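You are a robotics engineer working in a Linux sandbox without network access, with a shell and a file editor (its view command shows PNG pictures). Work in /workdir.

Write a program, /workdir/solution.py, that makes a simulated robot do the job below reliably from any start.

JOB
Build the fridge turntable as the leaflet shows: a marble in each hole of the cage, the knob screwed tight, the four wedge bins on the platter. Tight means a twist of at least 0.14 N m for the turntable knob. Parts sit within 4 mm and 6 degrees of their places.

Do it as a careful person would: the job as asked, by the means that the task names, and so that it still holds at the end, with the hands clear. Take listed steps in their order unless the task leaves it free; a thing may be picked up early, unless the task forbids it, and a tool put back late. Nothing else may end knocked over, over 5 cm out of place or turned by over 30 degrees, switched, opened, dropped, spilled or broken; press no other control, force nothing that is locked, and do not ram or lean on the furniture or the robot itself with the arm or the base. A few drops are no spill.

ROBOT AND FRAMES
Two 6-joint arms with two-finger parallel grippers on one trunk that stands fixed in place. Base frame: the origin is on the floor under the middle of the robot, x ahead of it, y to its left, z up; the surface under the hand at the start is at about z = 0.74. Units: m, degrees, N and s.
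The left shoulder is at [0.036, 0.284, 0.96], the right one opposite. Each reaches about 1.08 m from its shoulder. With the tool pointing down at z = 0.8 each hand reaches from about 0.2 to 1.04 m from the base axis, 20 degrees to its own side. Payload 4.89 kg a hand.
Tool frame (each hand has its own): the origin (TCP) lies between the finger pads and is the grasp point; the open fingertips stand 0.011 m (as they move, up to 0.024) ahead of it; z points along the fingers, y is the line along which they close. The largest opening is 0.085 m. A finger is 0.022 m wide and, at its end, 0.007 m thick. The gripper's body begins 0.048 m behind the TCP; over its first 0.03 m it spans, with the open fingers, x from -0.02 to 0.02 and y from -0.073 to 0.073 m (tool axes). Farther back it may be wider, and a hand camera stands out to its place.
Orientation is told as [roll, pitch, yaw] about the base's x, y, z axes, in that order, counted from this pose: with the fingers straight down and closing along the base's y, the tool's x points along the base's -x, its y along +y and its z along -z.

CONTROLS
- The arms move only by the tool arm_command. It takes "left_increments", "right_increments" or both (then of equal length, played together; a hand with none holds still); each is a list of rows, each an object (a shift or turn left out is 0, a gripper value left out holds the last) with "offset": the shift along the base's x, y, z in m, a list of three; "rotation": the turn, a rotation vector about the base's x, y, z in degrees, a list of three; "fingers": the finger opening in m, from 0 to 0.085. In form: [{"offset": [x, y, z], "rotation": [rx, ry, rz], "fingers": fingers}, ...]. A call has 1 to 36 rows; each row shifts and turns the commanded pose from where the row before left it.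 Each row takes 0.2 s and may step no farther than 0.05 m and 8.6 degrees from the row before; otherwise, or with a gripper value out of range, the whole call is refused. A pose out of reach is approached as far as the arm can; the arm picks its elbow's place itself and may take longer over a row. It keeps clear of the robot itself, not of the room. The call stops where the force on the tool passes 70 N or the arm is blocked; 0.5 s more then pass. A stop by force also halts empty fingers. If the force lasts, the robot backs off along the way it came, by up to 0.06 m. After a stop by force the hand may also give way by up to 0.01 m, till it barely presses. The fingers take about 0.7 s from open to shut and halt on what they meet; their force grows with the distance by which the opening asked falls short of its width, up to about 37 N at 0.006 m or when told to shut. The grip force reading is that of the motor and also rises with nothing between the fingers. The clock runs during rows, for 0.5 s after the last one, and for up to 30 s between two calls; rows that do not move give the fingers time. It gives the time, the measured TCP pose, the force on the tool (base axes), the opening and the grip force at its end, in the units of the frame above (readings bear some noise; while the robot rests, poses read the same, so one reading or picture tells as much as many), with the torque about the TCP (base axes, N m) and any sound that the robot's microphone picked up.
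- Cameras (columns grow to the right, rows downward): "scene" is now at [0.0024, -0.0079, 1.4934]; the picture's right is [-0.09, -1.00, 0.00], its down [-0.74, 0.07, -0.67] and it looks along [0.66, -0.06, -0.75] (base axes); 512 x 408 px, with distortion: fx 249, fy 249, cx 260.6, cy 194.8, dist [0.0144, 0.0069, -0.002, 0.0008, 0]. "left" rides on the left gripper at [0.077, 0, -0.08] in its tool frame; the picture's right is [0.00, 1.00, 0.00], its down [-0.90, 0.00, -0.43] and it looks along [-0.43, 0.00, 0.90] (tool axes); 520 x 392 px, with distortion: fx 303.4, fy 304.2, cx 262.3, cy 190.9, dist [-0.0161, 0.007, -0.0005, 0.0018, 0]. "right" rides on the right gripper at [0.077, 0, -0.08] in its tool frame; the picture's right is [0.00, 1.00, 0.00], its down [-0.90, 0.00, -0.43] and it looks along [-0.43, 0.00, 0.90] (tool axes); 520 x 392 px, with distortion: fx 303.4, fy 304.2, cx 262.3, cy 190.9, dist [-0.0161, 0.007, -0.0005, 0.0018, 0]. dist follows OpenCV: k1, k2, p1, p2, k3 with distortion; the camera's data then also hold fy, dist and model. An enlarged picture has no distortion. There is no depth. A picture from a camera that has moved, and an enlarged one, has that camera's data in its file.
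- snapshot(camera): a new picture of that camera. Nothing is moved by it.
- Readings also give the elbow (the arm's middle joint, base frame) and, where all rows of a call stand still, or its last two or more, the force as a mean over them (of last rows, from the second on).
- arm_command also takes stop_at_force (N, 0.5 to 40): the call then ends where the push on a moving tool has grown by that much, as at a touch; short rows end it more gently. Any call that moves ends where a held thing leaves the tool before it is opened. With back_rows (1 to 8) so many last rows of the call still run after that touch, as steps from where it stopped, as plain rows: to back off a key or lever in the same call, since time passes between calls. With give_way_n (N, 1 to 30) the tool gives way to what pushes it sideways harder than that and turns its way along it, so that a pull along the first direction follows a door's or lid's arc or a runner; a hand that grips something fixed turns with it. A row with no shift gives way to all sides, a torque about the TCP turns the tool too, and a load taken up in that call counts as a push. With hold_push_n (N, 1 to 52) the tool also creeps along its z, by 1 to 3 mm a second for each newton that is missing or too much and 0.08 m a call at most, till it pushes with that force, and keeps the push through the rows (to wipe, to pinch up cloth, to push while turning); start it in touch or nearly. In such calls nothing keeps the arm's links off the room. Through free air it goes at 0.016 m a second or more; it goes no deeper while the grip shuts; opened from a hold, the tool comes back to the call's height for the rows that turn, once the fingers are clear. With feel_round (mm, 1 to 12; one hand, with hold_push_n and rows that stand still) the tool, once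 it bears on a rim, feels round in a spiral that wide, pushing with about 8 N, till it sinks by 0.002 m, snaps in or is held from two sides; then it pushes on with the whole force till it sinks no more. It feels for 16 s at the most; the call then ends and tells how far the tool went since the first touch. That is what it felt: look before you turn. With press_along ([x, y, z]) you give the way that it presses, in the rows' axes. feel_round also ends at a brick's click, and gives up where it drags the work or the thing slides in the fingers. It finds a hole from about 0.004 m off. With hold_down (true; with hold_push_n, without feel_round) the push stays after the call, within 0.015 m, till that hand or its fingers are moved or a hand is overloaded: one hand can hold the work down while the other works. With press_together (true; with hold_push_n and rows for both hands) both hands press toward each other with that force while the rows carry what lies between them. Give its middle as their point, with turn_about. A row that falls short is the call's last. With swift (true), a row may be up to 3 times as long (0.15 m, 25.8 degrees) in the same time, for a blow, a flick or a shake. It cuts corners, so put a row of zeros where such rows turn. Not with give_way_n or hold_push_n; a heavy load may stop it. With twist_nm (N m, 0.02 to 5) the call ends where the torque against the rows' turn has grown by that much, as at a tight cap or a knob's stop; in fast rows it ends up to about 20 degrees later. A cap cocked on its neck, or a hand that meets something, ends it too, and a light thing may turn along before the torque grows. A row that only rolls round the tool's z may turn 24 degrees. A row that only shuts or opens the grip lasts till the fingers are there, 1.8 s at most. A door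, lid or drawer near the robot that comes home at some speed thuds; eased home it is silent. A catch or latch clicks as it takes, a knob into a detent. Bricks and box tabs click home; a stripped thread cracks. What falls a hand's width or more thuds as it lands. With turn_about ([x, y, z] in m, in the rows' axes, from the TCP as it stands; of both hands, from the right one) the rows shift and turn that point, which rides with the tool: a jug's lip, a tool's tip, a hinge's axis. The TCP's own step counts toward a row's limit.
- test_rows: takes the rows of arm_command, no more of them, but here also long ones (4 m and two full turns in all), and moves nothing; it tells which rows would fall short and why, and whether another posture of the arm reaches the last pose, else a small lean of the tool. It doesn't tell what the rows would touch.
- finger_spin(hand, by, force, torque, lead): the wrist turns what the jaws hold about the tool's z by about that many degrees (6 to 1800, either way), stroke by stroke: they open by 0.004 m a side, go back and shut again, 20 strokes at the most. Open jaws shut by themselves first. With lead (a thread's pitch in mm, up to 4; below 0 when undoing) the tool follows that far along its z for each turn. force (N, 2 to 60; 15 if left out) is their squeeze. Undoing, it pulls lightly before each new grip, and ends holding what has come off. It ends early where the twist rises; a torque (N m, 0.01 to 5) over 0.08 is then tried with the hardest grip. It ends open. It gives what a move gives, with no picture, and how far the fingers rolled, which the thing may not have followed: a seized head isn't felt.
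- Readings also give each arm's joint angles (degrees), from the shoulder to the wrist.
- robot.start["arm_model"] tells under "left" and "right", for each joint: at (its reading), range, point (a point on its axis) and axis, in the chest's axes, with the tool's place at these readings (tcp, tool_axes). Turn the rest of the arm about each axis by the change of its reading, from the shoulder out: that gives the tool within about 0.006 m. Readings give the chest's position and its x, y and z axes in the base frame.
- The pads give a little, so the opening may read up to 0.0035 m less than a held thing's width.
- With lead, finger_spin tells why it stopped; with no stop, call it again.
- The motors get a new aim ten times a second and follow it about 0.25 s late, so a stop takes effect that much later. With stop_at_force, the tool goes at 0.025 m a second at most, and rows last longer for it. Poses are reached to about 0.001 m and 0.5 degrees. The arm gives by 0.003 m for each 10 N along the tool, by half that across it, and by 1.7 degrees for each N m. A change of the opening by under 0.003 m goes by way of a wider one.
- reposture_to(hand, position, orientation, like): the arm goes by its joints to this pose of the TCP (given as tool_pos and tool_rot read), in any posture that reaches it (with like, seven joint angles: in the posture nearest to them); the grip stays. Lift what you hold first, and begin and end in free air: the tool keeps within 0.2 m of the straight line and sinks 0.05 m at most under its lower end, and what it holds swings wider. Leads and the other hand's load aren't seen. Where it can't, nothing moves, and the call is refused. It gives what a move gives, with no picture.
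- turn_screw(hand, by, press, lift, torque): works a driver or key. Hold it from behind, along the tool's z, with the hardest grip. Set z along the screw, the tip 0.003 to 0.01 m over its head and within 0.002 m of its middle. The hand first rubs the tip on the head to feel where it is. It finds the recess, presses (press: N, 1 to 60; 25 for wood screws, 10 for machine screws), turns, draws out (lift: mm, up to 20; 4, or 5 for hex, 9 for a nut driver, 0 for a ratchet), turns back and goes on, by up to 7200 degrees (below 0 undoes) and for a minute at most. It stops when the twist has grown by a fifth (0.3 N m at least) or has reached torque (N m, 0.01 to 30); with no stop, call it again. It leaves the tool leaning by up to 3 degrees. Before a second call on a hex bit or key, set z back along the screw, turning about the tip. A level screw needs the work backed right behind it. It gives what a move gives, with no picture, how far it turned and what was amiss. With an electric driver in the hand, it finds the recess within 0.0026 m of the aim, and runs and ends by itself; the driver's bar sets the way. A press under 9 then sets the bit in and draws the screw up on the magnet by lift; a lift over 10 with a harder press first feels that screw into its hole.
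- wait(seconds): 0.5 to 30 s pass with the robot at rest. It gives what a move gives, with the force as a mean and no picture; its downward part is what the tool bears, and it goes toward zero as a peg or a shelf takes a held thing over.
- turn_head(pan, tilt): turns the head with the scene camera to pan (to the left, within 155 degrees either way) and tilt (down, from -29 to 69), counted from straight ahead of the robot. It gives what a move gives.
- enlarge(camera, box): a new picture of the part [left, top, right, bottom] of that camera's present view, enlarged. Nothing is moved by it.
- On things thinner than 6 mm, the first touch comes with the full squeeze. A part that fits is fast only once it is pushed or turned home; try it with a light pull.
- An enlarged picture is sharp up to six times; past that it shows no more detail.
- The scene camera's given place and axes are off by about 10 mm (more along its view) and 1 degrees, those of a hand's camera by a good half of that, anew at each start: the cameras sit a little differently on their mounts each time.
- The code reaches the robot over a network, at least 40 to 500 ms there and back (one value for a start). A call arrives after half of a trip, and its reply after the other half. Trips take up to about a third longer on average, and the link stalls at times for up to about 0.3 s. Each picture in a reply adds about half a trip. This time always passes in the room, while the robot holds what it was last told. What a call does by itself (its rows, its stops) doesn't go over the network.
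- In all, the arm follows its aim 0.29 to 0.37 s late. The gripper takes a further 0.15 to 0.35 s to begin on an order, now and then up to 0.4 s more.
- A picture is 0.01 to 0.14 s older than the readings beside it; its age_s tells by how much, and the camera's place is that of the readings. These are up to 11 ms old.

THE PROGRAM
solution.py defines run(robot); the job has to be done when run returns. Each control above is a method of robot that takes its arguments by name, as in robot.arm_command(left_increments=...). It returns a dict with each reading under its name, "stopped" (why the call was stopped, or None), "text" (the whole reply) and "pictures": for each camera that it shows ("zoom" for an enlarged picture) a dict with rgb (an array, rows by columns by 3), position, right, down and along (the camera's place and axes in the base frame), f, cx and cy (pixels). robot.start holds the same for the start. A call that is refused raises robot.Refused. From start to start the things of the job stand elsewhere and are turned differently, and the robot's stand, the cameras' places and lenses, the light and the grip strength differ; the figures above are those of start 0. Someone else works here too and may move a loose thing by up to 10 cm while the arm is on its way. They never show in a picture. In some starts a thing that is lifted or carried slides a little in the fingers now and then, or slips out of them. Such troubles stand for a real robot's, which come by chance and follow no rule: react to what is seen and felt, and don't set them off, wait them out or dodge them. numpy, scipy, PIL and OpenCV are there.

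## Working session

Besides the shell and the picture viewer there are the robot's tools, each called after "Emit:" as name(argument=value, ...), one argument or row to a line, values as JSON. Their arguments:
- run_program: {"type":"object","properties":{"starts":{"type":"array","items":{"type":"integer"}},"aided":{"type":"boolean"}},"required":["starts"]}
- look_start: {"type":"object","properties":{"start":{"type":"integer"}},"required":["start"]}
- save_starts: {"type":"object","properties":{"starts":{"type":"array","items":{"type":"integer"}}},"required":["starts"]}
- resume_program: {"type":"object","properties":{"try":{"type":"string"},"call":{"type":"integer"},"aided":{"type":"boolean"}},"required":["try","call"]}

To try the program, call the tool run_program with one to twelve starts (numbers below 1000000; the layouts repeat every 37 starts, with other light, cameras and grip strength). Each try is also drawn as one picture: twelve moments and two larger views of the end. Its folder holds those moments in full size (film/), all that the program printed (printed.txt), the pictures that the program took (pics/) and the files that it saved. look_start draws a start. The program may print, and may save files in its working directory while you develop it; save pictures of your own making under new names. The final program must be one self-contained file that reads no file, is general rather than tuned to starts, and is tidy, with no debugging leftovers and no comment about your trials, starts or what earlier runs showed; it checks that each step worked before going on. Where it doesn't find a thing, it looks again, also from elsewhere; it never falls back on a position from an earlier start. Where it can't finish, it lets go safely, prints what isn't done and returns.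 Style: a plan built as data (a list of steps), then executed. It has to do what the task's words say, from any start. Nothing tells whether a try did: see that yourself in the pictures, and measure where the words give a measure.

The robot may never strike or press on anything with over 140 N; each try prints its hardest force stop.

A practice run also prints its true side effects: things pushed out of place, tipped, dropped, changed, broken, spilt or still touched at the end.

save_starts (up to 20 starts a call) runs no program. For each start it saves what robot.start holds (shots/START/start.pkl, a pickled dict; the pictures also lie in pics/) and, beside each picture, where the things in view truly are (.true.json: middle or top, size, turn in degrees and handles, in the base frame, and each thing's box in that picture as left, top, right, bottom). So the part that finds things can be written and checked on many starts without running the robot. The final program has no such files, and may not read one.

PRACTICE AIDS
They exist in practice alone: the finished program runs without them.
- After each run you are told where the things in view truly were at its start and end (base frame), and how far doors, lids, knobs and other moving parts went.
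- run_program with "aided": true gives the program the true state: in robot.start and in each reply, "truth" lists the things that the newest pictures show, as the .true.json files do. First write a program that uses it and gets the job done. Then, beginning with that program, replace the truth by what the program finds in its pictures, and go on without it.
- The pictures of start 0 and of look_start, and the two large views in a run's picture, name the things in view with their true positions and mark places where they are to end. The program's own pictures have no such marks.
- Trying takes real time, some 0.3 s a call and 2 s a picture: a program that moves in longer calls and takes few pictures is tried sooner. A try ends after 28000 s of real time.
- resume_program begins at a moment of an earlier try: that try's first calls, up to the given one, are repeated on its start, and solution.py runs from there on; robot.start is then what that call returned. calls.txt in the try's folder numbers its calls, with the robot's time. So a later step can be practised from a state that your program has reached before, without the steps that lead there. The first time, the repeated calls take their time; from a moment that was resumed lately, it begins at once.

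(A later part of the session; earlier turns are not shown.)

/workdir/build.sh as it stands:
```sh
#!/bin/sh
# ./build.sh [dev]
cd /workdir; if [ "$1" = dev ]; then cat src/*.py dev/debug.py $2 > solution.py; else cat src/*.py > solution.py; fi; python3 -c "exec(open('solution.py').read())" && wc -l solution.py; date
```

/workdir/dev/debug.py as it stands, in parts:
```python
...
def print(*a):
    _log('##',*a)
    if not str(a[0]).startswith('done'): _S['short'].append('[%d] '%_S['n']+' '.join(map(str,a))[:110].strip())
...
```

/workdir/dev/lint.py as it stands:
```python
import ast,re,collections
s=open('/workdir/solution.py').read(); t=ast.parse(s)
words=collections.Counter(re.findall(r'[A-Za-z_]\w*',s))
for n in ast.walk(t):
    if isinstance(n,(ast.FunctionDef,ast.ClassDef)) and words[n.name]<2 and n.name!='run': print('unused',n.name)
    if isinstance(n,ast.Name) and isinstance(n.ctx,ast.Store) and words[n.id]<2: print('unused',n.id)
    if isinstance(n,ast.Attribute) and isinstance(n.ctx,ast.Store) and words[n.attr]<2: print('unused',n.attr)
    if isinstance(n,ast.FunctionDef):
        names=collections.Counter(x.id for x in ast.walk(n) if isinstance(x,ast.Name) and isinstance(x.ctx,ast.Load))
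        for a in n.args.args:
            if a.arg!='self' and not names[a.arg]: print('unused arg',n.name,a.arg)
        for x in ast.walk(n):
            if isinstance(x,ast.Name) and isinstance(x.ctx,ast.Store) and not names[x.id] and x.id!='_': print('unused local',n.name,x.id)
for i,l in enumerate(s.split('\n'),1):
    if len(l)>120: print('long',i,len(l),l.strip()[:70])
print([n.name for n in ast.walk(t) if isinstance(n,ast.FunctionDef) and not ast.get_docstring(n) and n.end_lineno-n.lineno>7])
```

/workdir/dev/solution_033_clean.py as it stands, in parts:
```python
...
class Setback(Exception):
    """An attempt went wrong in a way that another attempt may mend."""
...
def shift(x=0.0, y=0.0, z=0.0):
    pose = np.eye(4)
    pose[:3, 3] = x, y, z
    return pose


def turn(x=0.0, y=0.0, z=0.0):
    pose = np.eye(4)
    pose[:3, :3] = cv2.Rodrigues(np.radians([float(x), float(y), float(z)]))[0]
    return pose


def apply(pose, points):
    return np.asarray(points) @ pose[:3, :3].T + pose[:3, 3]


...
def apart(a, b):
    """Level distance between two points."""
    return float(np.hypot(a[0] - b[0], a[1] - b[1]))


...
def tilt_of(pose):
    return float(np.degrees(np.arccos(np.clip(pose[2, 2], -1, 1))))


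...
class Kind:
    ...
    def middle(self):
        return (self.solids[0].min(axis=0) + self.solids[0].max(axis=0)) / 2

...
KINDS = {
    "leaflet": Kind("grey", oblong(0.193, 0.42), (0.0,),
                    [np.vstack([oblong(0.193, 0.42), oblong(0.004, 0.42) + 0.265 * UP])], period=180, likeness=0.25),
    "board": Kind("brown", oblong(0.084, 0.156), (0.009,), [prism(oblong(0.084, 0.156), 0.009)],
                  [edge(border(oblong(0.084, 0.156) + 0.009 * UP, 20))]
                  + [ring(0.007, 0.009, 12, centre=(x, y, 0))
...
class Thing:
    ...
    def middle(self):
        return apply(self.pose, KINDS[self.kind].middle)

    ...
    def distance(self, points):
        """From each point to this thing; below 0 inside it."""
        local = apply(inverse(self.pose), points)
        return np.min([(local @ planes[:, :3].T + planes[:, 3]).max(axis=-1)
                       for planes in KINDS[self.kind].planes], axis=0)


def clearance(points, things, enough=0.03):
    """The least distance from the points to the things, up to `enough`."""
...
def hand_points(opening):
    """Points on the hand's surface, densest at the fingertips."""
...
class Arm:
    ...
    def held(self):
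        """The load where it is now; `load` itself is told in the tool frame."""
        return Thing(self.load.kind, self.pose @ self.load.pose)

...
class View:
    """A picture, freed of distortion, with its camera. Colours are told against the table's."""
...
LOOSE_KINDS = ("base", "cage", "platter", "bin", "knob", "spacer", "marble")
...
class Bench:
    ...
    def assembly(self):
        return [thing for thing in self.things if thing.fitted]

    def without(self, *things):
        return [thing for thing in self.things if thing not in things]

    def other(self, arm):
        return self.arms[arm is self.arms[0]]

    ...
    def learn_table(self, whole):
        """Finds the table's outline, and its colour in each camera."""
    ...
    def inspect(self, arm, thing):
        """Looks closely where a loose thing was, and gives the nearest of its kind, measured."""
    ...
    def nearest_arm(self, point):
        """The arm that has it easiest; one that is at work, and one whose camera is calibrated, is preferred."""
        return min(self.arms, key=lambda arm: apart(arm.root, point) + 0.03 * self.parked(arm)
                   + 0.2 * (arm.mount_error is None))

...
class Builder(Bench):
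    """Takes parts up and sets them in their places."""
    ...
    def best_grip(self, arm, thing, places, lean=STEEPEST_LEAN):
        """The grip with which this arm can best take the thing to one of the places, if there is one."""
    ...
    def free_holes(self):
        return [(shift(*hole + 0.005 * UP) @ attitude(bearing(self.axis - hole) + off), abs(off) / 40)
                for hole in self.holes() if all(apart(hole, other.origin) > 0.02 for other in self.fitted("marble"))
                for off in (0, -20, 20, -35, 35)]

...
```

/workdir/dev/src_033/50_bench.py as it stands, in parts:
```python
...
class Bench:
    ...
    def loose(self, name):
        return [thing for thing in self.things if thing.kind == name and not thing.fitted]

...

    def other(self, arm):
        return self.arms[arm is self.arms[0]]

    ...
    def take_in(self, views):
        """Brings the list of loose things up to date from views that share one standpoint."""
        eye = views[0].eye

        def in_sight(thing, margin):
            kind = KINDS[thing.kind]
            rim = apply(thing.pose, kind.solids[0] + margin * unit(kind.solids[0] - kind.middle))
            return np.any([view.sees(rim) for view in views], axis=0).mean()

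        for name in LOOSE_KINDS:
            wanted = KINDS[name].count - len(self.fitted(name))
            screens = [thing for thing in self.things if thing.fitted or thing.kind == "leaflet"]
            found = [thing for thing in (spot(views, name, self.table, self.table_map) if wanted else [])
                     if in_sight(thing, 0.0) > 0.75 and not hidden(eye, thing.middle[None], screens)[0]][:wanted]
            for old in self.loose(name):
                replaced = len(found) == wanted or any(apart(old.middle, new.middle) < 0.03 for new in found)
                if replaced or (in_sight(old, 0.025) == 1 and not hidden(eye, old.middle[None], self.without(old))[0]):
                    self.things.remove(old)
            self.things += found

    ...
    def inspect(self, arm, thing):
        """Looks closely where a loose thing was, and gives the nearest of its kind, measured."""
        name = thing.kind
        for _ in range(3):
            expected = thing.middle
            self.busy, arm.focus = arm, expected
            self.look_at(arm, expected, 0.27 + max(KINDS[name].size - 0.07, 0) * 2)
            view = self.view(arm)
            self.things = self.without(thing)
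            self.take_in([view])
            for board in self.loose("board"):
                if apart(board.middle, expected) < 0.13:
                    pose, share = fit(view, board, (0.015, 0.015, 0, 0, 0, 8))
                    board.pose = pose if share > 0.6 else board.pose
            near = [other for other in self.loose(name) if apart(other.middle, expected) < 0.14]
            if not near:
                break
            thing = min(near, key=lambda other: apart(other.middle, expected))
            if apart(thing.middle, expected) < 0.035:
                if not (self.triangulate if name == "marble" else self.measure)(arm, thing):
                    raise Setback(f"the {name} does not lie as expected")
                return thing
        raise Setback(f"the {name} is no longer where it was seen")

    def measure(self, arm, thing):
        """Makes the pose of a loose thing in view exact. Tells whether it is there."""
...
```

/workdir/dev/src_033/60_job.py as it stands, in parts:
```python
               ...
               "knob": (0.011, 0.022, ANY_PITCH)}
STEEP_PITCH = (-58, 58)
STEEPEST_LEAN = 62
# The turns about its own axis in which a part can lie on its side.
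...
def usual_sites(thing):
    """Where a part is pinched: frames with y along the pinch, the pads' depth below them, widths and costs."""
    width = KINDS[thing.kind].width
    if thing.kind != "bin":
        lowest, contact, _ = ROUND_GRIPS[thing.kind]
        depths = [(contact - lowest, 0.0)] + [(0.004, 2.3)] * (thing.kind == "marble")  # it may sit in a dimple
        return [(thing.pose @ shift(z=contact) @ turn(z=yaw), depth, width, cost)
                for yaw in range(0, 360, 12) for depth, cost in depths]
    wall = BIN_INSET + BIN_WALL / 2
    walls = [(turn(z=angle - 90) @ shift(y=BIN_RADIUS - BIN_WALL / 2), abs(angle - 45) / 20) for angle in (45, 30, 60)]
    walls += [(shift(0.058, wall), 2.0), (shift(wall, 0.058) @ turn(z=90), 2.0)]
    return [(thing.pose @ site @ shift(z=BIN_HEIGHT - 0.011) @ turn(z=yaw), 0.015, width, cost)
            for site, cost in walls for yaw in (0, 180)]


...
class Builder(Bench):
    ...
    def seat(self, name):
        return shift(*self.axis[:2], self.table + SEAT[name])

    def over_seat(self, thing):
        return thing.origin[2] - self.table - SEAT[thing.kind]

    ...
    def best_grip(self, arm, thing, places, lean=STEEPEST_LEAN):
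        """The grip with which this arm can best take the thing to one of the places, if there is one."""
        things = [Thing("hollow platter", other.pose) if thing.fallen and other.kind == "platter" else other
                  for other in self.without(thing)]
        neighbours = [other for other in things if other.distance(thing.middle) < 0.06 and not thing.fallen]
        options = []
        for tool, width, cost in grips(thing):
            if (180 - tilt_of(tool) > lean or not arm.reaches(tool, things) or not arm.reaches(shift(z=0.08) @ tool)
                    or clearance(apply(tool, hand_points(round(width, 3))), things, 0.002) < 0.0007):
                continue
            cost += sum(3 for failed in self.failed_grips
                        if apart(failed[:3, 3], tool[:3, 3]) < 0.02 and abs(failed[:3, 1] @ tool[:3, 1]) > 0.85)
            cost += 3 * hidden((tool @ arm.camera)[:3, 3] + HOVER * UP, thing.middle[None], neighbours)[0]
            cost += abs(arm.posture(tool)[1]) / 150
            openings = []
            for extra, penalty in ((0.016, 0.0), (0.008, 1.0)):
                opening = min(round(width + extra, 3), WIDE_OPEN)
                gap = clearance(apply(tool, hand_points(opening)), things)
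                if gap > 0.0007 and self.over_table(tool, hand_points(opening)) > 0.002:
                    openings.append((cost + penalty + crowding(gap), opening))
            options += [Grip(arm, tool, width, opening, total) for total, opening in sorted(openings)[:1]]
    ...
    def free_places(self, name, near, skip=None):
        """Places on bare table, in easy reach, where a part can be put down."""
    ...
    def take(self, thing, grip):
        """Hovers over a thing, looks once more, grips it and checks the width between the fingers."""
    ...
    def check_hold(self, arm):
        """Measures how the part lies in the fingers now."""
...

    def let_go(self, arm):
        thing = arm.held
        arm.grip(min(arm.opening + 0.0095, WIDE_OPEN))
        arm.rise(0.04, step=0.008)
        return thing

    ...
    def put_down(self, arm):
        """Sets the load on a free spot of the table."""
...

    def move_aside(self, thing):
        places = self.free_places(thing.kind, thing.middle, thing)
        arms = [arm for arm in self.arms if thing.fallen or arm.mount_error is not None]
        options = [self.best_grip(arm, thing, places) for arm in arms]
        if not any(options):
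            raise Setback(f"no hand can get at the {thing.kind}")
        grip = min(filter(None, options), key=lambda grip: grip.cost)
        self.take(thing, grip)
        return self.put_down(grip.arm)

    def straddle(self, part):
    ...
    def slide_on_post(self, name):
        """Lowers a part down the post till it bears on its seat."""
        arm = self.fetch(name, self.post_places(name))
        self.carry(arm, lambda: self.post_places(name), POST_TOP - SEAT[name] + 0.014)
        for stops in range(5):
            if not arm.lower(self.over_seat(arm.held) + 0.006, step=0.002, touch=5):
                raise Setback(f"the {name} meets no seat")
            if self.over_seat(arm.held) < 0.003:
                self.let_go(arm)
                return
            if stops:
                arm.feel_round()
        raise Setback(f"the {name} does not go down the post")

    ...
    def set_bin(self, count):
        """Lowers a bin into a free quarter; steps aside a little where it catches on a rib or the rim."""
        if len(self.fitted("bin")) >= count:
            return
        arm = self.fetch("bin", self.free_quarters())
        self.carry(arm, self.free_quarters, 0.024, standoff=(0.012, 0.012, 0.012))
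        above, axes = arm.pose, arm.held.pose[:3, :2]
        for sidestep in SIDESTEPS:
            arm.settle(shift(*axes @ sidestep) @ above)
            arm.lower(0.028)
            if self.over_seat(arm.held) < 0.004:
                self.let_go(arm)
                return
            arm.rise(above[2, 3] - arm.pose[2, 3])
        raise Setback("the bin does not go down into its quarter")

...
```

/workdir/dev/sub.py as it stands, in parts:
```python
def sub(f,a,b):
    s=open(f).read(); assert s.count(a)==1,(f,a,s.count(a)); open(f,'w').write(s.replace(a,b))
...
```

```bash
cd /workdir && cat > dev/t18.py <<'EOF'
exec(open('/workdir/dev/lib.py').read())
class R: start=pickle.load(open('/workdir/shots/8/start.pkl','rb'))
b=Builder(R); b.learn_table(View(R.start['pictures']['scene']))
T=json.load(open(glob.glob('/workdir/shots/8/pics/*scene.true.json')[0]))
T=T if isinstance(T,list) else T.get('things',T)
for t in T: print(t['name'],t.get('centre',t.get('middle')),t.get('yaw',t.get('turn')))
def world(d,ang,kind='knob'):
    b.things=[Thing('base',shift(.65,.011,.74),True),Thing('cage',shift(.65,.011,.75),True),Thing('leaflet',shift(1.0,-0.07,.74))]
    m=Thing('marble',shift(.77,-.187,.75)); k=Thing(kind,shift(.77+d*np.cos(np.radians(ang)),-.187+d*np.sin(np.radians(ang)),.74))
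    b.things+=[m,k]; return m,k
for ang in (186,90,0,270):
  for d in (.031,.029,.027,.026,.025,.024):
    m,k=world(d,ang); t=time.time()
    G=[b.best_grip(a,m,b.free_holes()) for a in b.arms]
    print(ang,d,[g and (round(g.cost,1),round(180-tilt_of(g.tool)),round(1000*clearance(apply(g.tool,hand_points(0.02)),[k]),1)) for g in G],round(time.time()-t,1))
EOF
python3 dev/t18.py; grep -h "take.*marble \[ *7[67]" runs/01[4-6]_start8*/log.txt
```

```text
turntable base [0.65, 0.011, 0.792] -89.0
marble cage [0.596, -0.223, 0.749] -76.0
marble [0.87, -0.289, 0.75] -77.0
marble [0.526, -0.039, 0.75] 84.0
marble [0.77, -0.187, 0.75] -88.0
marble [0.878, 0.143, 0.75] -140.0
marble [0.858, -0.011, 0.75] 11.0
marble [0.866, -0.236, 0.75] 71.0
marble [0.707, -0.105, 0.75] -172.0
marble [0.794, -0.192, 0.75] -52.0
turntable platter [0.575, 0.264, 0.765] 89.0
spacer [0.872, -0.134, 0.746] -90.0
wedge bin [0.508, -0.412, 0.767] 136.0
wedge bin [0.703, -0.417, 0.767] 80.0
wedge bin [0.775, 0.239, 0.767] -120.0
wedge bin [0.967, 0.364, 0.767] 59.0
186 0.031 [(np.float64(5.8), 12, np.float64(1.0)), (np.float64(2.7), 0, np.float64(3.1))] 0.6
186 0.029 [None, (np.float64(3.7), 0, np.float64(1.3))] 0.6
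186 0.027 [None, None] 0.6
186 0.026 [None, None] 0.6
186 0.025 [None, None] 0.6
186 0.024 [None, None] 0.6
90 0.031 [(np.float64(5.7), 12, np.float64(1.0)), (np.float64(3.1), 0, np.float64(3.2))] 0.6
90 0.029 [None, (np.float64(4.0), 0, np.float64(1.4))] 0.6
90 0.027 [None, None] 0.6
90 0.026 [None, None] 0.5
90 0.025 [None, None] 0.6
90 0.024 [None, None] 0.6
0 0.031 [(np.float64(3.1), 12, np.float64(3.4)), (np.float64(1.7), 0, np.float64(4.6))] 0.6
0 0.029 [(np.float64(3.9), 12, np.float64(1.6)), (np.float64(2.3), 0, np.float64(2.8))] 0.6
0 0.027 [(np.float64(4.3), 12, np.float64(0.9)), (np.float64(3.1), 0, np.float64(1.0))] 0.6
0 0.026 [None, None] 0.6
0 0.025 [None, None] 0.6
0 0.024 [None, None] 0.6
270 0.031 [(np.float64(4.1), 12, np.float64(1.9)), (np.float64(3.1), 0, np.float64(3.2))] 0.6
270 0.029 [(np.float64(5.1), 12, np.float64(1.3)), (np.float64(4.0), 0, np.float64(1.4))] 0.4
270 0.027 [None, None] 0.4
270 0.026 [None, None] 0.5
270 0.025 [None, None] 0.5
270 0.024 [None, None] 0.5
[154 302s]   take right marble [ 770.3 -186.4  749.9] lean 12 posture 0.694 4 open 0.036 gap 3.8
[156 302s]   take right marble [ 770.4 -186.4  749.8] lean 12 posture 0.694 4 open 0.036 gap 3.9
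```

```bash
cd /workdir/src && python3 - <<'EOF'
import sys; sys.path.insert(0,'../dev')
from sub import sub
sub('60_job.py','''        depths = [(contact - lowest, 0.0)] + [(0.004, 2.3)] * (thing.kind == "marble")  # it may sit in a dimple
        return [(thing.pose @ shift(z=contact) @ turn(z=yaw), depth, width, cost)
                for yaw in range(0, 360, 12) for depth, cost in depths]
''','''        holds = [(contact - lowest, 0.0, 0.0)] + SCANT_HOLDS * (thing.kind == "marble")
        return [(thing.pose @ turn(z=yaw) @ shift(x=aside, z=contact), depth, width, cost)
                for yaw in range(0, 360, 12) for depth, aside, cost in holds]
'''.replace('holds = [','pinches = [').replace('in holds]','in pinches]').replace('SCANT_HOLDS','SCANT_PINCHES'))
sub('60_job.py','''STEEP_PITCH = (-58, 58)
''','''# For a marble in a dimple or against something: the pads' depth, how far aside they stand, and the cost.
SCANT_PINCHES = [(0.004, 0.0, 2.3), (0.007, -0.004, 3.0), (0.007, 0.004, 3.0)]
STEEP_PITCH = (-58, 58)
''')
sub('60_job.py','''    def move_aside(self, thing):
        places = self.free_places(thing.kind, thing.middle, thing)
        arms = [arm for arm in self.arms if thing.fallen or arm.mount_error is not None]
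        options = [self.best_grip(arm, thing, places) for arm in arms]
        if not any(options):
            raise Setback(f"no hand can get at the {thing.kind}")
        grip = min(filter(None, options), key=lambda grip: grip.cost)
        self.take(thing, grip)
        return self.put_down(grip.arm)
''','''    def move_aside(self, thing, or_neighbour=True):
        """Puts a part on a free spot, or else the loose part that hems it in. Gives the part as it now lies."""
        places = self.free_places(thing.kind, thing.middle, thing)
        arms = [arm for arm in self.arms if thing.fallen or arm.mount_error is not None]
        options = [self.best_grip(arm, thing, places) for arm in arms]
        if any(options):
            grip = min(filter(None, options), key=lambda grip: grip.cost)
            self.take(thing, grip)
            return self.put_down(grip.arm)
        gaps = {other: clearance(thing.body, [other]) for other in self.without(thing, *self.assembly())
                if other.kind in LOOSE_KINDS}
        neighbours = sorted((other for other in gaps if gaps[other] < 0.025), key=gaps.get)
        if not (neighbours and or_neighbour):
            raise Setback(f"no hand can get at the {thing.kind}")
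        neighbour = self.inspect(self.nearest_arm(thing.middle), neighbours[self.setbacks % len(neighbours)])
        self.things = self.without(thing) + [thing]
        self.move_aside(neighbour, or_neighbour=False)
        return thing
''')
EOF
cd .. && python3 dev/t18.py | tail -24
```

```text
186 0.031 [(np.float64(5.8), 12, np.float64(1.0)), (np.float64(2.7), 0, np.float64(3.1))] 0.8
186 0.029 [(np.float64(7.8), 12, np.float64(2.2)), (np.float64(3.7), 0, np.float64(1.3))] 1.3
186 0.027 [(np.float64(8.6), 12, np.float64(1.0)), (np.float64(6.8), 12, np.float64(2.0))] 1.9
186 0.026 [(np.float64(9.1), 12, np.float64(0.8)), (np.float64(7.1), 12, np.float64(1.6))] 1.5
186 0.025 [None, (np.float64(7.6), 12, np.float64(1.4))] 1.6
186 0.024 [None, None] 0.8
90 0.031 [(np.float64(5.7), 12, np.float64(1.0)), (np.float64(3.1), 0, np.float64(3.2))] 0.9
90 0.029 [(np.float64(7.5), 12, np.float64(2.4)), (np.float64(4.0), 0, np.float64(1.4))] 1.8
90 0.027 [(np.float64(8.5), 12, np.float64(1.0)), (np.float64(6.0), 0, np.float64(3.3))] 0.8
90 0.026 [(np.float64(9.0), 12, np.float64(0.8)), (np.float64(6.4), 0, np.float64(2.4))] 0.9
90 0.025 [None, (np.float64(6.8), 0, np.float64(1.5))] 0.8
90 0.024 [None, None] 1.0
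0 0.031 [(np.float64(3.1), 12, np.float64(3.4)), (np.float64(1.7), 0, np.float64(4.6))] 1.0
0 0.029 [(np.float64(3.9), 12, np.float64(1.6)), (np.float64(2.3), 0, np.float64(2.8))] 0.8
0 0.027 [(np.float64(4.3), 12, np.float64(0.9)), (np.float64(3.1), 0, np.float64(1.0))] 0.9
0 0.026 [(np.float64(6.5), 12, np.float64(2.5)), (np.float64(5.0), 0, np.float64(3.7))] 1.1
0 0.025 [(np.float64(6.9), 12, np.float64(1.6)), (np.float64(5.4), 0, np.float64(2.8))] 0.8
0 0.024 [(np.float64(6.9), 12, np.float64(1.6)), (np.float64(5.7), 0, np.float64(1.9))] 0.8
270 0.031 [(np.float64(4.1), 12, np.float64(1.9)), (np.float64(3.1), 0, np.float64(3.2))] 0.9
270 0.029 [(np.float64(5.1), 12, np.float64(1.3)), (np.float64(4.0), 0, np.float64(1.4))] 1.0
270 0.027 [(np.float64(7.1), 12, np.float64(2.1)), (np.float64(6.1), 0, np.float64(3.3))] 0.9
270 0.026 [(np.float64(7.4), 12, np.float64(1.6)), (np.float64(6.6), 0, np.float64(2.4))] 0.8
270 0.025 [(np.float64(7.9), 12, np.float64(1.4)), (np.float64(7.0), 0, np.float64(1.5))] 0.9
270 0.024 [None, None] 1.1
```

```bash
cd /workdir/src && python3 - <<'EOF'
import sys; sys.path.insert(0,'../dev')
from sub import sub
sub('60_job.py','''        gaps = {other: clearance(thing.body, [other]) for other in self.without(thing, *self.assembly())
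                if other.kind in LOOSE_KINDS}
        neighbours = sorted((other for other in gaps if gaps[other] < 0.025), key=gaps.get)
''','''        neighbours = self.neighbours(thing)
''')
sub('50_bench.py','''    def other(self, arm):
''','''    def neighbours(self, thing):
        """The loose parts that lie within a finger's width of a thing, nearest first."""
        gaps = {other: clearance(thing.body, [other]) for name in LOOSE_KINDS for other in self.loose(name)}
        return sorted((other for other in gaps if other is not thing and gaps[other] < 0.02), key=gaps.get)

    def other(self, arm):
''')
sub('50_bench.py','''            if apart(thing.middle, expected) < 0.035:
''','''            if apart(thing.middle, expected) < 0.035:
                for neighbour in self.neighbours(thing):
                    self.measure(arm, neighbour)
''')
sub('50_bench.py','''and gives the nearest of its kind, measured."""''','''and gives the nearest of its kind, measured with its neighbours."""''')
sub('60_job.py','''        neighbours = [other for other in things if other.distance(thing.middle) < 0.06 and not thing.fallen]
''','''        screens = [other for other in things if other.distance(thing.middle) < 0.06 and not thing.fallen]
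''')
sub('60_job.py','''thing.middle[None], neighbours)[0]''','''thing.middle[None], screens)[0]''')
EOF
cd .. && ./build.sh && python3 dev/lint.py; grep -n "" runs/033_start2045/calls.txt | sed -n 270,360p | cut -d: -f2 | tr '\n' ';'; ls runs/033_start2045/pics | grep png | sed -n 130,200p | tr '\n' ' '
```

```text
1851 solution.py
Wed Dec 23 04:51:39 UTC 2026
['run', '__init__', '__init__', '__init__']
270 581.8 s enlarge;271 585.6 s arm_command;272 586.9 s wait;273 587.2 s snapshot;274 587.9 s enlarge;275 590.0 s arm_command;276 591.2 s wait;277 591.4 s enlarge;278 596.5 s arm_command;279 597.8 s wait;280 598.0 s enlarge;281 599.9 s arm_command;282 603.4 s arm_command;283 605.1 s arm_command;284 615.5 s arm_command;285 617.3 s arm_command;286 618.6 s wait;287 618.8 s enlarge;288 619.3 s enlarge;289 621.3 s arm_command;290 623.0 s arm_command;291 625.9 s arm_command;292 627.4 s arm_command;293 630.0 s arm_command;294 636.8 s arm_command;295 638.1 s wait;296 638.3 s enlarge;297 642.9 s arm_command;298 644.2 s wait;299 644.5 s snapshot;300 645.0 s enlarge;301 648.9 s arm_command;302 650.2 s wait;303 650.4 s enlarge;304 652.6 s arm_command;305 654.3 s arm_command;306 657.6 s arm_command;307 659.9 s arm_command;308 675.5 s arm_command;309 676.8 s wait;310 677.0 s enlarge;311 680.9 s arm_command;312 689.0 s arm_command;313 691.6 s arm_command;314 693.0 s arm_command;315 710.5 s arm_command;316 712.3 s arm_command;317 713.7 s arm_command;318 718.8 s arm_command;319 720.5 s arm_command;320 722.1 s arm_command;321 729.4 s arm_command;322 731.0 s arm_command;323 732.5 s arm_command;324 737.2 s arm_command;325 738.9 s arm_command;326 750.2 s arm_command;327 751.3 s arm_command;328 755.5 s arm_command;329 757.0 s arm_command;330 759.6 s arm_command;331 763.0 s arm_command;332 764.2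 s wait;333 764.5 s enlarge;334 768.8 s arm_command;335 770.0 s wait;336 770.3 s enlarge;337 773.2 s arm_command;338 774.5 s wait;339 774.7 s enlarge;340 776.8 s arm_command;341 778.0 s wait;342 778.3 s enlarge;343 783.2 s arm_command;344 784.5 s wait;345 784.8 s snapshot;346 785.3 s enlarge;347 786.1 s enlarge;348 790.9 s arm_command;349 792.2 s wait;350 792.5 s enlarge;351 797.7 s arm_command;352 799.0 s wait;353 799.3 s enlarge;354 804.5 s arm_command;355 805.8 s wait;356 806.0 s enlarge;357 816.9 s arm_command;358 817.2 s snapshot;359 817.6 s enlarge;360 817.9 s enlarge;475_zoom.png 483_zoom.png 484_zoom.png 494_zoom.png 497_zoom.png 508_zoom.png 511_zoom.png 514_right.png 515_zoom.png 518_zoom.png 524_zoom.png 537_zoom.png 540_right.png 541_zoom.png 544_zoom.png 551_zoom.png 563_zoom.png 567_left.png 568_zoom.png 571_zoom.png 577_zoom.png 589_zoom.png 592_left.png 593_zoom.png 596_zoom.png 604_zoom.png 616_zoom.png 
```

View /workdir/runs/033_start2045/film.png

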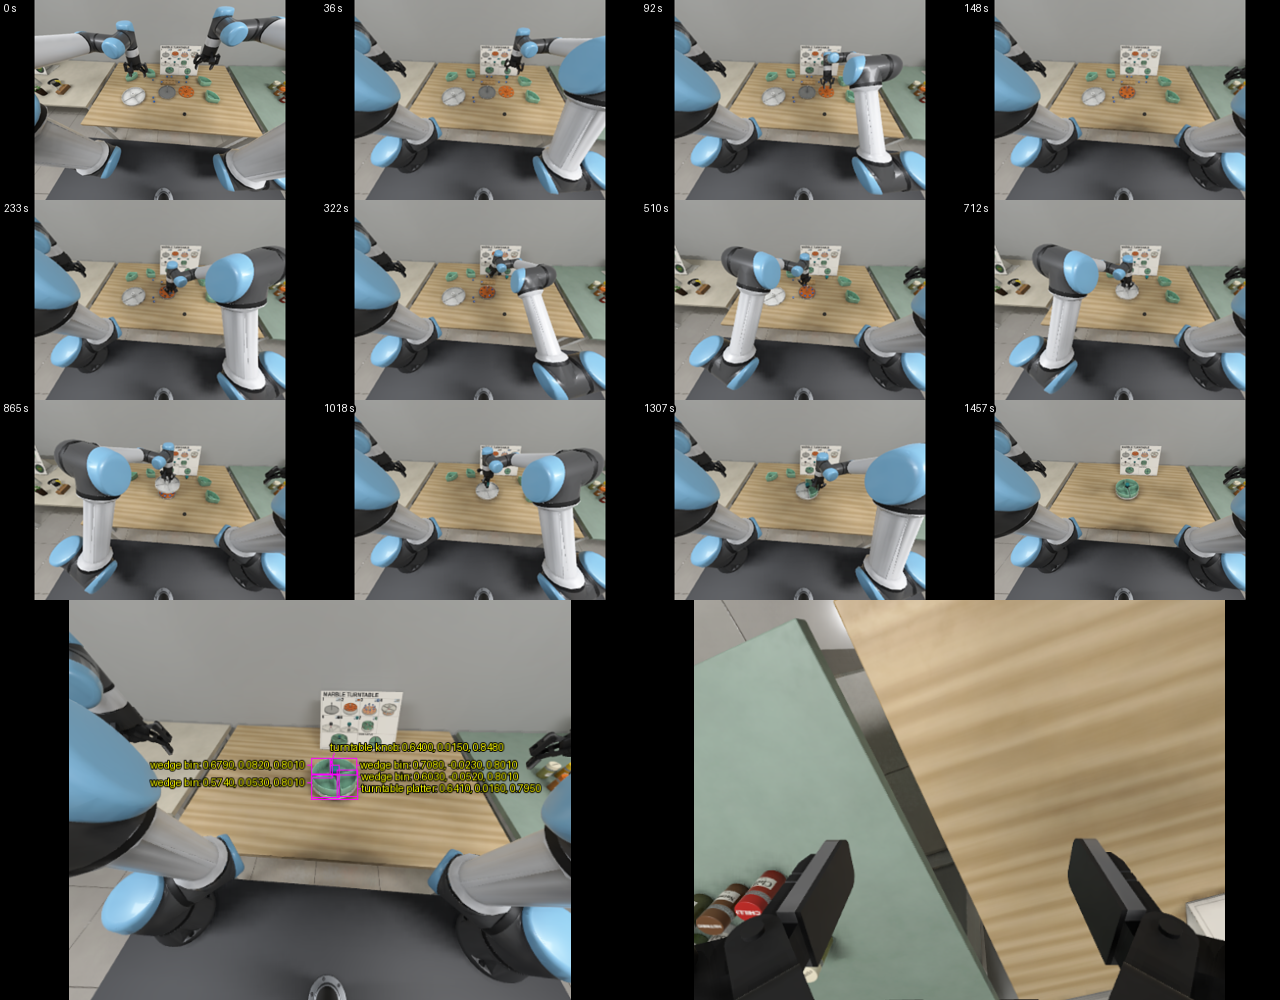

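```bash
cd /workdir && cat > solution.py <<'EOF'
def run(robot):
    print({k:v for k,v in robot.start.items() if k.startswith('left_')}, robot.start.get('stopped'))
    for cam in ('left','scene'):
        r=robot.snapshot(camera=cam)
        for t in r['truth']:
            if 'bin' not in t['name']: print(cam,t['name'],t['centre'],t['tilt'],t['yaw'])
EOF
```

```text
(no output)
```

Emit:
resume_program(
  try="033_start2045",
  call=313,
  aided=true,
)

```text
start 2045: the program ran to its end; ended at 692 s after 2 calls; force stops 0; side effects: tt tray is still touched; picture: runs/034_start2045/film.png
truly, at the start (base frame, m): turntable base middle [0.64, 0.015, 0.792], turned -90.0 degrees; marble cage middle [0.666, -0.174, 0.749], turned -80.0 degrees; marble middle [0.518, 0.127, 0.75], turned 25.0 degrees; marble middle [0.795, -0.182, 0.75], turned 146.0 degrees; marble middle [0.772, 0.077, 0.759], turned -104.0 degrees; marble middle [0.565, 0.141, 0.75], turned 162.0 degrees; marble middle [0.806, 0.176, 0.75], turned -69.0 degrees; marble middle [0.79, -0.105, 0.75], turned 142.0 degrees; turntable platter middle [0.569, 0.328, 0.765], turned 42.0 degrees; spacer middle [0.411, -0.14, 0.746], turned 55.0 degrees; wedge bin middle [0.596, -0.396, 0.767], turned -97.0 degrees; wedge bin middle [0.803, -0.365, 0.767], turned -80.0 degrees; wedge bin middle [0.904, 0.21, 0.767], turned -85.0 degrees; wedge bin middle [0.823, 0.41, 0.767], turned 179.0 degrees; turntable knob middle [0.867, -0.192, 0.755], turned 108.0 degrees
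truly, at the end (base frame, m): turntable base middle [0.64, 0.015, 0.792], turned -90.0 degrees; turntable platter middle [0.641, 0.015, 0.795], turned 15.0 degrees; spacer middle [0.411, -0.14, 0.746], turned 55.0 degrees; wedge bin middle [0.596, -0.396, 0.767], turned -97.0 degrees; wedge bin middle [0.803, -0.365, 0.767], turned -80.0 degrees; wedge bin middle [0.904, 0.21, 0.767], turned -85.0 degrees; turntable knob middle [0.867, -0.192, 0.755], turned 108.0 degrees; marble board middle [0.79, 0.011, 0.744], turned -87.0 degrees; turntable leaflet middle [1.009, -0.1, 0.873], turned -90.0 degrees
{'left_tool_pos': [0.6406, 0.0148, 0.8227], 'left_tool_rot': [0.0, -0.3, -21.5], 'left_force': [-0.2, -0.5, -1.7], 'left_ft_torque': [-0.01, -0.04, 0.02], 'left_width': 0.0304, 'left_gripper_force': 25.7, 'left_joint angles': [24.0, 39.7, 0.0, 84.9, 124.8, 90.0, 2.5], 'left_elbow': [0.3028, 0.3009, 1.2906]} stopped in row 9 (left hand): the force on the tool changed by as much as was asked; the commanded pose now lies on the row's line, as far along as the tool got
left turntable base [0.64, 0.015, 0.792] 0 -90.0
left marble cage [0.641, 0.016, 0.759] 0 -60.0
left marble [0.69, 0.045, 0.76] 0 -112.0
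left marble [0.591, -0.014, 0.76] 4 164.0
left marble [0.585, 0.031, 0.76] 3 -127.0
left marble [0.654, 0.071, 0.76] 1 49.0
left marble [0.697, 0.0, 0.76] 1 127.0
left marble [0.67, -0.035, 0.76] 3 -170.0
left turntable platter [0.641, 0.015, 0.795] 0 15.0
left spacer [0.411, -0.14, 0.746] 0 55.0
left turntable knob [0.867, -0.192, 0.755] 0 108.0
left marble board [0.79, 0.011, 0.744] 0 -87.0
scene turntable base [0.64, 0.015, 0.792] 0 -90.0
scene marble cage [0.641, 0.016, 0.759] 0 -60.0
scene marble [0.69, 0.045, 0.76] 0 -112.0
scene marble [0.591, -0.014, 0.76] 4 164.0
scene marble [0.585, 0.031, 0.76] 3 -127.0
scene marble [0.654, 0.071, 0.76] 1 49.0
scene marble [0.697, 0.0, 0.76] 1 127.0
scene marble [0.67, -0.035, 0.76] 3 -170.0
scene turntable platter [0.641, 0.015, 0.795] 0 15.0
scene spacer [0.411, -0.14, 0.746] 0 55.0
scene turntable knob [0.867, -0.192, 0.755] 0 108.0
scene marble board [0.79, 0.011, 0.744] 0 -87.0
scene turntable leaflet [1.009, -0.1, 0.873] 0 -90.0
```

Emit:
resume_program(
  try="033_start2045",
  call=309,
  aided=true,
)

```text
start 2045: the program ran to its end; ended at 678 s after 2 calls; force stops 0; side effects: tt tray is still touched; picture: runs/035_start2045/film.png
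truly, at the start (base frame, m): turntable base middle [0.64, 0.015, 0.792], turned -90.0 degrees; marble cage middle [0.666, -0.174, 0.749], turned -80.0 degrees; marble middle [0.518, 0.127, 0.75], turned 25.0 degrees; marble middle [0.795, -0.182, 0.75], turned 146.0 degrees; marble middle [0.772, 0.077, 0.759], turned -104.0 degrees; marble middle [0.565, 0.141, 0.75], turned 162.0 degrees; marble middle [0.806, 0.176, 0.75], turned -69.0 degrees; marble middle [0.79, -0.105, 0.75], turned 142.0 degrees; turntable platter middle [0.569, 0.328, 0.765], turned 42.0 degrees; spacer middle [0.411, -0.14, 0.746], turned 55.0 degrees; wedge bin middle [0.596, -0.396, 0.767], turned -97.0 degrees; wedge bin middle [0.803, -0.365, 0.767], turned -80.0 degrees; wedge bin middle [0.904, 0.21, 0.767], turned -85.0 degrees; wedge bin middle [0.823, 0.41, 0.767], turned 179.0 degrees; turntable knob middle [0.867, -0.192, 0.755], turned 108.0 degrees
truly, at the end (base frame, m): turntable base middle [0.64, 0.015, 0.792], turned -90.0 degrees; marble cage middle [0.641, 0.016, 0.759], turned -60.0 degrees; turntable platter middle [0.64, 0.016, 0.882], turned 15.0 degrees; spacer middle [0.411, -0.14, 0.746], turned 55.0 degrees; wedge bin middle [0.596, -0.396, 0.767], turned -97.0 degrees; wedge bin middle [0.803, -0.365, 0.767], turned -80.0 degrees; wedge bin middle [0.904, 0.21, 0.767], turned -85.0 degrees; wedge bin middle [0.823, 0.41, 0.767], turned 179.0 degrees; turntable knob middle [0.867, -0.192, 0.755], turned 108.0 degrees; turntable leaflet middle [1.009, -0.1, 0.873], turned -90.0 degrees
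{'left_tool_pos': [0.6404, 0.016, 0.9054], 'left_tool_rot': [0.0, -0.3, -21.5], 'left_force': [-0.2, -0.5, -2.2], 'left_mean force': [0.1, -0.23, -1.87], 'left_ft_torque': [0.0, -0.01, -0.03], 'left_width': 0.0302, 'left_gripper_force': 26.5, 'left_joint angles': [23.9, 34.0, 0.0, 80.9, 115.2, 90.0, 2.4], 'left_elbow': [0.2753, 0.3174, 1.3131]} None
left turntable base [0.64, 0.015, 0.792] 0 -90.0
left marble cage [0.641, 0.016, 0.759] 0 -60.0
left marble [0.69, 0.046, 0.76] 1 -112.0
left marble [0.59, -0.014, 0.76] 1 164.0
left marble [0.585, 0.031, 0.76] 1 -127.0
left marble [0.654, 0.071, 0.76] 2 50.0
left marble [0.697, 0.001, 0.76] 2 127.0
left marble [0.67, -0.034, 0.76] 2 -170.0
left turntable platter [0.64, 0.016, 0.882] 0 15.0
left spacer [0.411, -0.14, 0.746] 0 55.0
left turntable knob [0.867, -0.192, 0.755] 0 108.0
left marble board [0.79, 0.011, 0.744] 0 -87.0
scene turntable base [0.64, 0.015, 0.792] 0 -90.0
scene marble cage [0.641, 0.016, 0.759] 0 -60.0
scene marble [0.69, 0.046, 0.76] 1 -112.0
scene marble [0.59, -0.014, 0.76] 1 164.0
scene marble [0.585, 0.031, 0.76] 1 -127.0
scene marble [0.654, 0.071, 0.76] 2 50.0
scene marble [0.697, 0.001, 0.76] 2 127.0
scene marble [0.67, -0.034, 0.76] 2 -170.0
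scene turntable platter [0.64, 0.016, 0.882] 0 15.0
scene spacer [0.411, -0.14, 0.746] 0 55.0
scene turntable knob [0.867, -0.192, 0.755] 0 108.0
scene marble board [0.79, 0.011, 0.744] 0 -87.0
```

```bash
cd /workdir && ./build.sh
```

```text
1851 solution.py
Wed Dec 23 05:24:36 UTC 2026
```

```bash
cd /workdir/src && python3 - <<'EOF'
import sys; sys.path.insert(0,'../dev')
from sub import sub
sub('60_job.py','''    def let_go(self, arm):
''','''    def is_down(self, arm):
        """Whether the load is on its seat. Where it seems not to be, looks if it has slid in the fingers."""
        if self.over_seat(arm.held) >= 0.004:
            self.check_hold(arm)
        return self.over_seat(arm.held) < 0.004 and tilt_of(arm.held.pose) < 4

    def let_go(self, arm):
''')
sub('60_job.py','''            if self.over_seat(arm.held) < 0.003:
''','''            if self.is_down(arm):
''')
sub('60_job.py','''            if self.over_seat(arm.held) < 0.004:
                self.let_go''','''            if self.is_down(arm):
                self.let_go''')
EOF
cd .. && ./build.sh && python3 dev/lint.py && cat > dev/t19.py <<'EOF'
exec(open('/workdir/dev/lib.py').read())
from multiprocessing import Pool
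class R: start=pickle.load(open('/workdir/shots/8/start.pkl','rb'))
b=Builder(R); b.learn_table(View(R.start['pictures']['scene']))
for a in b.arms: a.mount_error=np.zeros(6)
def job(arg):
    kind,ang=arg
    b.things=[Thing('base',shift(.65,.011,.74),True),Thing('cage',shift(.65,.011,.75),True),Thing('leaflet',shift(1.0,-0.07,.74))]
    if kind in('base','leaflet'): k=[t for t in b.things if t.kind==kind][0]
    else:
        k=Thing(kind,shift(.72,-.27,.75 if kind=='marble' else .74)@shift(*-KINDS[kind].middle[:2])); b.things.append(k)
    u=np.array([np.cos(np.radians(ang)),np.sin(np.radians(ang)),0]); p=np.r_[k.middle[:2],.75]
    while k.distance(p)<0.0092: p=p+0.0002*u
    m=Thing('marble',shift(*p)); b.things.append(m)
    G=[b.best_grip(a,m,b.free_holes()) for a in b.arms]
    if any(G): return 'ok%.0f'%min(g.cost for g in G if g)
    pl=b.free_places('marble',m.middle,m)
    if any(b.best_grip(a,m,pl) for a in b.arms): return 'aside'
    if b.neighbours(m):
        pl=b.free_places(k.kind,k.middle,k)
        if any(b.best_grip(a,k,pl) for a in b.arms): return 'neighbour'
    return 'NONE'
cv2.setNumThreads(1)
with Pool(4) as P:
    for kind in ('base','leaflet','board','platter','bin','knob','spacer','marble'):
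        print(kind,P.map(job,[(kind,a) for a in range(0,360,45)]),flush=True)
EOF
time python3 dev/t19.py
```

```text
1857 solution.py
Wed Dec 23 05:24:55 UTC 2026
['run', '__init__', '__init__', '__init__']
base ['ok8', 'ok9', 'ok9', 'ok9', 'ok7', 'ok9', 'ok9', 'ok9']
leaflet ['NONE', 'NONE', 'NONE', 'NONE', 'ok11', 'ok11', 'NONE', 'NONE']
board ['ok6', 'ok6', 'ok8', 'ok6', 'ok6', 'ok6', 'ok8', 'ok6']
platter ['ok7', 'ok10', 'ok9', 'ok10', 'ok7', 'ok10', 'ok9', 'ok10']
bin ['neighbour', 'neighbour', 'neighbour', 'ok1', 'neighbour', 'neighbour', 'neighbour', 'ok2']
knob ['ok4', 'ok6', 'ok6', 'ok6', 'ok3', 'ok5', 'ok6', 'ok6']
spacer ['ok2', 'ok3', 'ok4', 'ok3', 'ok2', 'ok3', 'ok4', 'ok3']
marble ['ok1', 'ok2', 'ok3', 'ok2', 'ok1', 'ok2', 'ok3', 'ok2']
real	0m50.192s
user	1m36.352s
sys	0m0.263s
```

Emit:
save_starts(
  starts=[2080],
)

```text
shots/2080: start.pkl, pics/000_scene.true.json, pics/000_right.true.json, pics/000_left.true.json
```

```bash
cd /workdir && python3 - <<'EOF'
import pickle
s=pickle.load(open('shots/2080/start.pkl','rb')); key=list(map(float,s['pictures']['scene']['position']))
open('dev/noaside.py','w').write(f'''
_run2=run
def run(robot):
    if np.allclose(robot.start['pictures']['scene']['position'],{key},atol=2e-4):
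        del SCANT_PINCHES[1:]; _bi.print('no off-centre pinches')
    _run2(robot)
''')
EOF
./build.sh dev dev/noaside.py
```

```text
1948 solution.py
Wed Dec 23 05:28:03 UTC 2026
```

Emit:
run_program(
  starts=[2043,2080,2045,2117],
)

```text
start 2043: the program ran to its end; ended at 1229 s after 498 calls; force stops 0; side effects: none; picture: runs/037_start2043/film.png
truly, at the start (base frame, m): turntable base middle [0.65, 0.011, 0.792], turned -89.0 degrees; marble cage middle [0.596, -0.223, 0.749], turned -76.0 degrees; marble middle [0.87, -0.289, 0.75], turned -77.0 degrees; marble middle [0.526, -0.039, 0.75], turned 84.0 degrees; marble middle [0.77, -0.187, 0.75], turned -88.0 degrees; marble middle [0.878, 0.143, 0.75], turned -140.0 degrees; marble middle [0.858, -0.011, 0.75], turned 11.0 degrees; marble middle [0.866, -0.236, 0.75], turned 71.0 degrees; marble middle [0.707, -0.105, 0.75], turned -172.0 degrees; marble middle [0.794, -0.192, 0.75], turned -52.0 degrees; turntable platter middle [0.575, 0.264, 0.765], turned 89.0 degrees; spacer middle [0.872, -0.134, 0.746], turned -90.0 degrees; wedge bin middle [0.508, -0.412, 0.767], turned 136.0 degrees; wedge bin middle [0.703, -0.417, 0.767], turned 80.0 degrees; wedge bin middle [0.775, 0.239, 0.767], turned -120.0 degrees; wedge bin middle [0.967, 0.364, 0.767], turned 59.0 degrees
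truly, at the end (base frame, m): turntable platter middle [0.65, 0.011, 0.795], turned 60.0 degrees; spacer middle [0.65, 0.011, 0.826], turned -76.0 degrees; wedge bin middle [0.67, -0.063, 0.801], turned -120.0 degrees; wedge bin middle [0.725, 0.031, 0.801], turned -30.0 degrees; wedge bin middle [0.574, -0.01, 0.801], turned 150.0 degrees; wedge bin middle [0.63, 0.084, 0.801], turned 61.0 degrees; turntable knob middle [0.65, 0.011, 0.848], turned -104.0 degrees
 | pics 136 cpu 184

start 2080: the program ran to its end; ended at 1262 s after 547 calls; force stops 0; side effects: none; picture: runs/037_start2080/film.png
truly, at the start (base frame, m): turntable base middle [0.65, 0.011, 0.792], turned -89.0 degrees; marble cage middle [0.596, -0.223, 0.749], turned -76.0 degrees; marble middle [0.87, -0.289, 0.75], turned -77.0 degrees; marble middle [0.526, -0.039, 0.75], turned 84.0 degrees; marble middle [0.77, -0.187, 0.75], turned -88.0 degrees; marble middle [0.878, 0.143, 0.75], turned -140.0 degrees; marble middle [0.866, -0.236, 0.75], turned 71.0 degrees; marble middle [0.707, -0.105, 0.75], turned -172.0 degrees; marble middle [0.794, -0.192, 0.75], turned -52.0 degrees; turntable platter middle [0.575, 0.264, 0.765], turned 89.0 degrees; spacer middle [0.872, -0.134, 0.746], turned -90.0 degrees; wedge bin middle [0.508, -0.412, 0.767], turned 136.0 degrees; wedge bin middle [0.703, -0.417, 0.767], turned 80.0 degrees; wedge bin middle [0.775, 0.239, 0.767], turned -120.0 degrees; wedge bin middle [0.967, 0.364, 0.767], turned 59.0 degrees; turntable knob middle [0.743, -0.19, 0.755], turned 91.0 degrees
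truly, at the end (base frame, m): turntable platter middle [0.65, 0.011, 0.795], turned 57.0 degrees; spacer middle [0.649, 0.011, 0.826], turned -80.0 degrees; wedge bin middle [0.666, -0.065, 0.801], turned -124.0 degrees; wedge bin middle [0.725, 0.027, 0.801], turned -33.0 degrees; wedge bin middle [0.573, -0.004, 0.801], turned 147.0 degrees; wedge bin middle [0.634, 0.086, 0.801], turned 57.0 degrees; turntable knob middle [0.649, 0.011, 0.848], turned -119.0 degrees
no off-centre pinches
[445] setback: the bin slipped out of the right hand | pics 156 cpu 188

start 2045: the program ran to its end; ended at 1334 s after 517 calls; force stops 0; side effects: none; picture: runs/037_start2045/film.png
truly, at the start (base frame, m): turntable base middle [0.64, 0.015, 0.792], turned -90.0 degrees; marble cage middle [0.666, -0.174, 0.749], turned -80.0 degrees; marble middle [0.518, 0.127, 0.75], turned 25.0 degrees; marble middle [0.795, -0.182, 0.75], turned 146.0 degrees; marble middle [0.772, 0.077, 0.759], turned -104.0 degrees; marble middle [0.565, 0.141, 0.75], turned 162.0 degrees; marble middle [0.806, 0.176, 0.75], turned -69.0 degrees; marble middle [0.79, -0.105, 0.75], turned 142.0 degrees; turntable platter middle [0.569, 0.328, 0.765], turned 42.0 degrees; spacer middle [0.411, -0.14, 0.746], turned 55.0 degrees; wedge bin middle [0.596, -0.396, 0.767], turned -97.0 degrees; wedge bin middle [0.803, -0.365, 0.767], turned -80.0 degrees; wedge bin middle [0.904, 0.21, 0.767], turned -85.0 degrees; wedge bin middle [0.823, 0.41, 0.767], turned 179.0 degrees; turntable knob middle [0.867, -0.192, 0.755], turned 108.0 degrees
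truly, at the end (base frame, m): turntable platter middle [0.64, 0.014, 0.795], turned 14.0 degrees; spacer middle [0.64, 0.015, 0.826], turned 60.0 degrees; wedge bin middle [0.706, -0.025, 0.801], turned -76.0 degrees; wedge bin middle [0.599, -0.05, 0.801], turned -166.0 degrees; wedge bin middle [0.679, 0.081, 0.801], turned 14.0 degrees; wedge bin middle [0.575, 0.053, 0.801], turned 105.0 degrees; turntable knob middle [0.64, 0.015, 0.848], turned 112.0 degrees
[445] setback: the bin slipped out of the left hand | pics 148 cpu 192

start 2117: the program ran to its end; ended at 1124 s after 467 calls; force stops 0; side effects: none; picture: runs/037_start2117/film.png
truly, at the start (base frame, m): turntable base middle [0.65, 0.011, 0.792], turned -89.0 degrees; marble cage middle [0.596, -0.223, 0.749], turned -76.0 degrees; marble middle [0.87, -0.289, 0.75], turned -77.0 degrees; marble middle [0.526, -0.039, 0.75], turned 84.0 degrees; marble middle [0.77, -0.187, 0.75], turned -88.0 degrees; marble middle [0.878, 0.143, 0.75], turned -140.0 degrees; marble middle [0.858, -0.011, 0.75], turned 11.0 degrees; marble middle [0.866, -0.236, 0.75], turned 71.0 degrees; marble middle [0.707, -0.105, 0.75], turned -172.0 degrees; marble middle [0.794, -0.192, 0.75], turned -52.0 degrees; turntable platter middle [0.575, 0.264, 0.765], turned 89.0 degrees; spacer middle [0.872, -0.134, 0.746], turned -90.0 degrees; wedge bin middle [0.508, -0.412, 0.767], turned 136.0 degrees; wedge bin middle [0.703, -0.417, 0.767], turned 80.0 degrees; wedge bin middle [0.775, 0.239, 0.767], turned -120.0 degrees; wedge bin middle [0.967, 0.364, 0.767], turned 59.0 degrees
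truly, at the end (base frame, m): turntable platter middle [0.649, 0.011, 0.795], turned 59.0 degrees; spacer middle [0.649, 0.011, 0.826], turned -77.0 degrees; wedge bin middle [0.667, -0.064, 0.801], turned -120.0 degrees; wedge bin middle [0.723, 0.031, 0.801], turned -31.0 degrees; wedge bin middle [0.574, -0.008, 0.801], turned 150.0 degrees; wedge bin middle [0.629, 0.085, 0.801], turned 59.0 degrees; turntable knob middle [0.649, 0.011, 0.848], turned -109.0 degrees
 | pics 133 cpu 177
```

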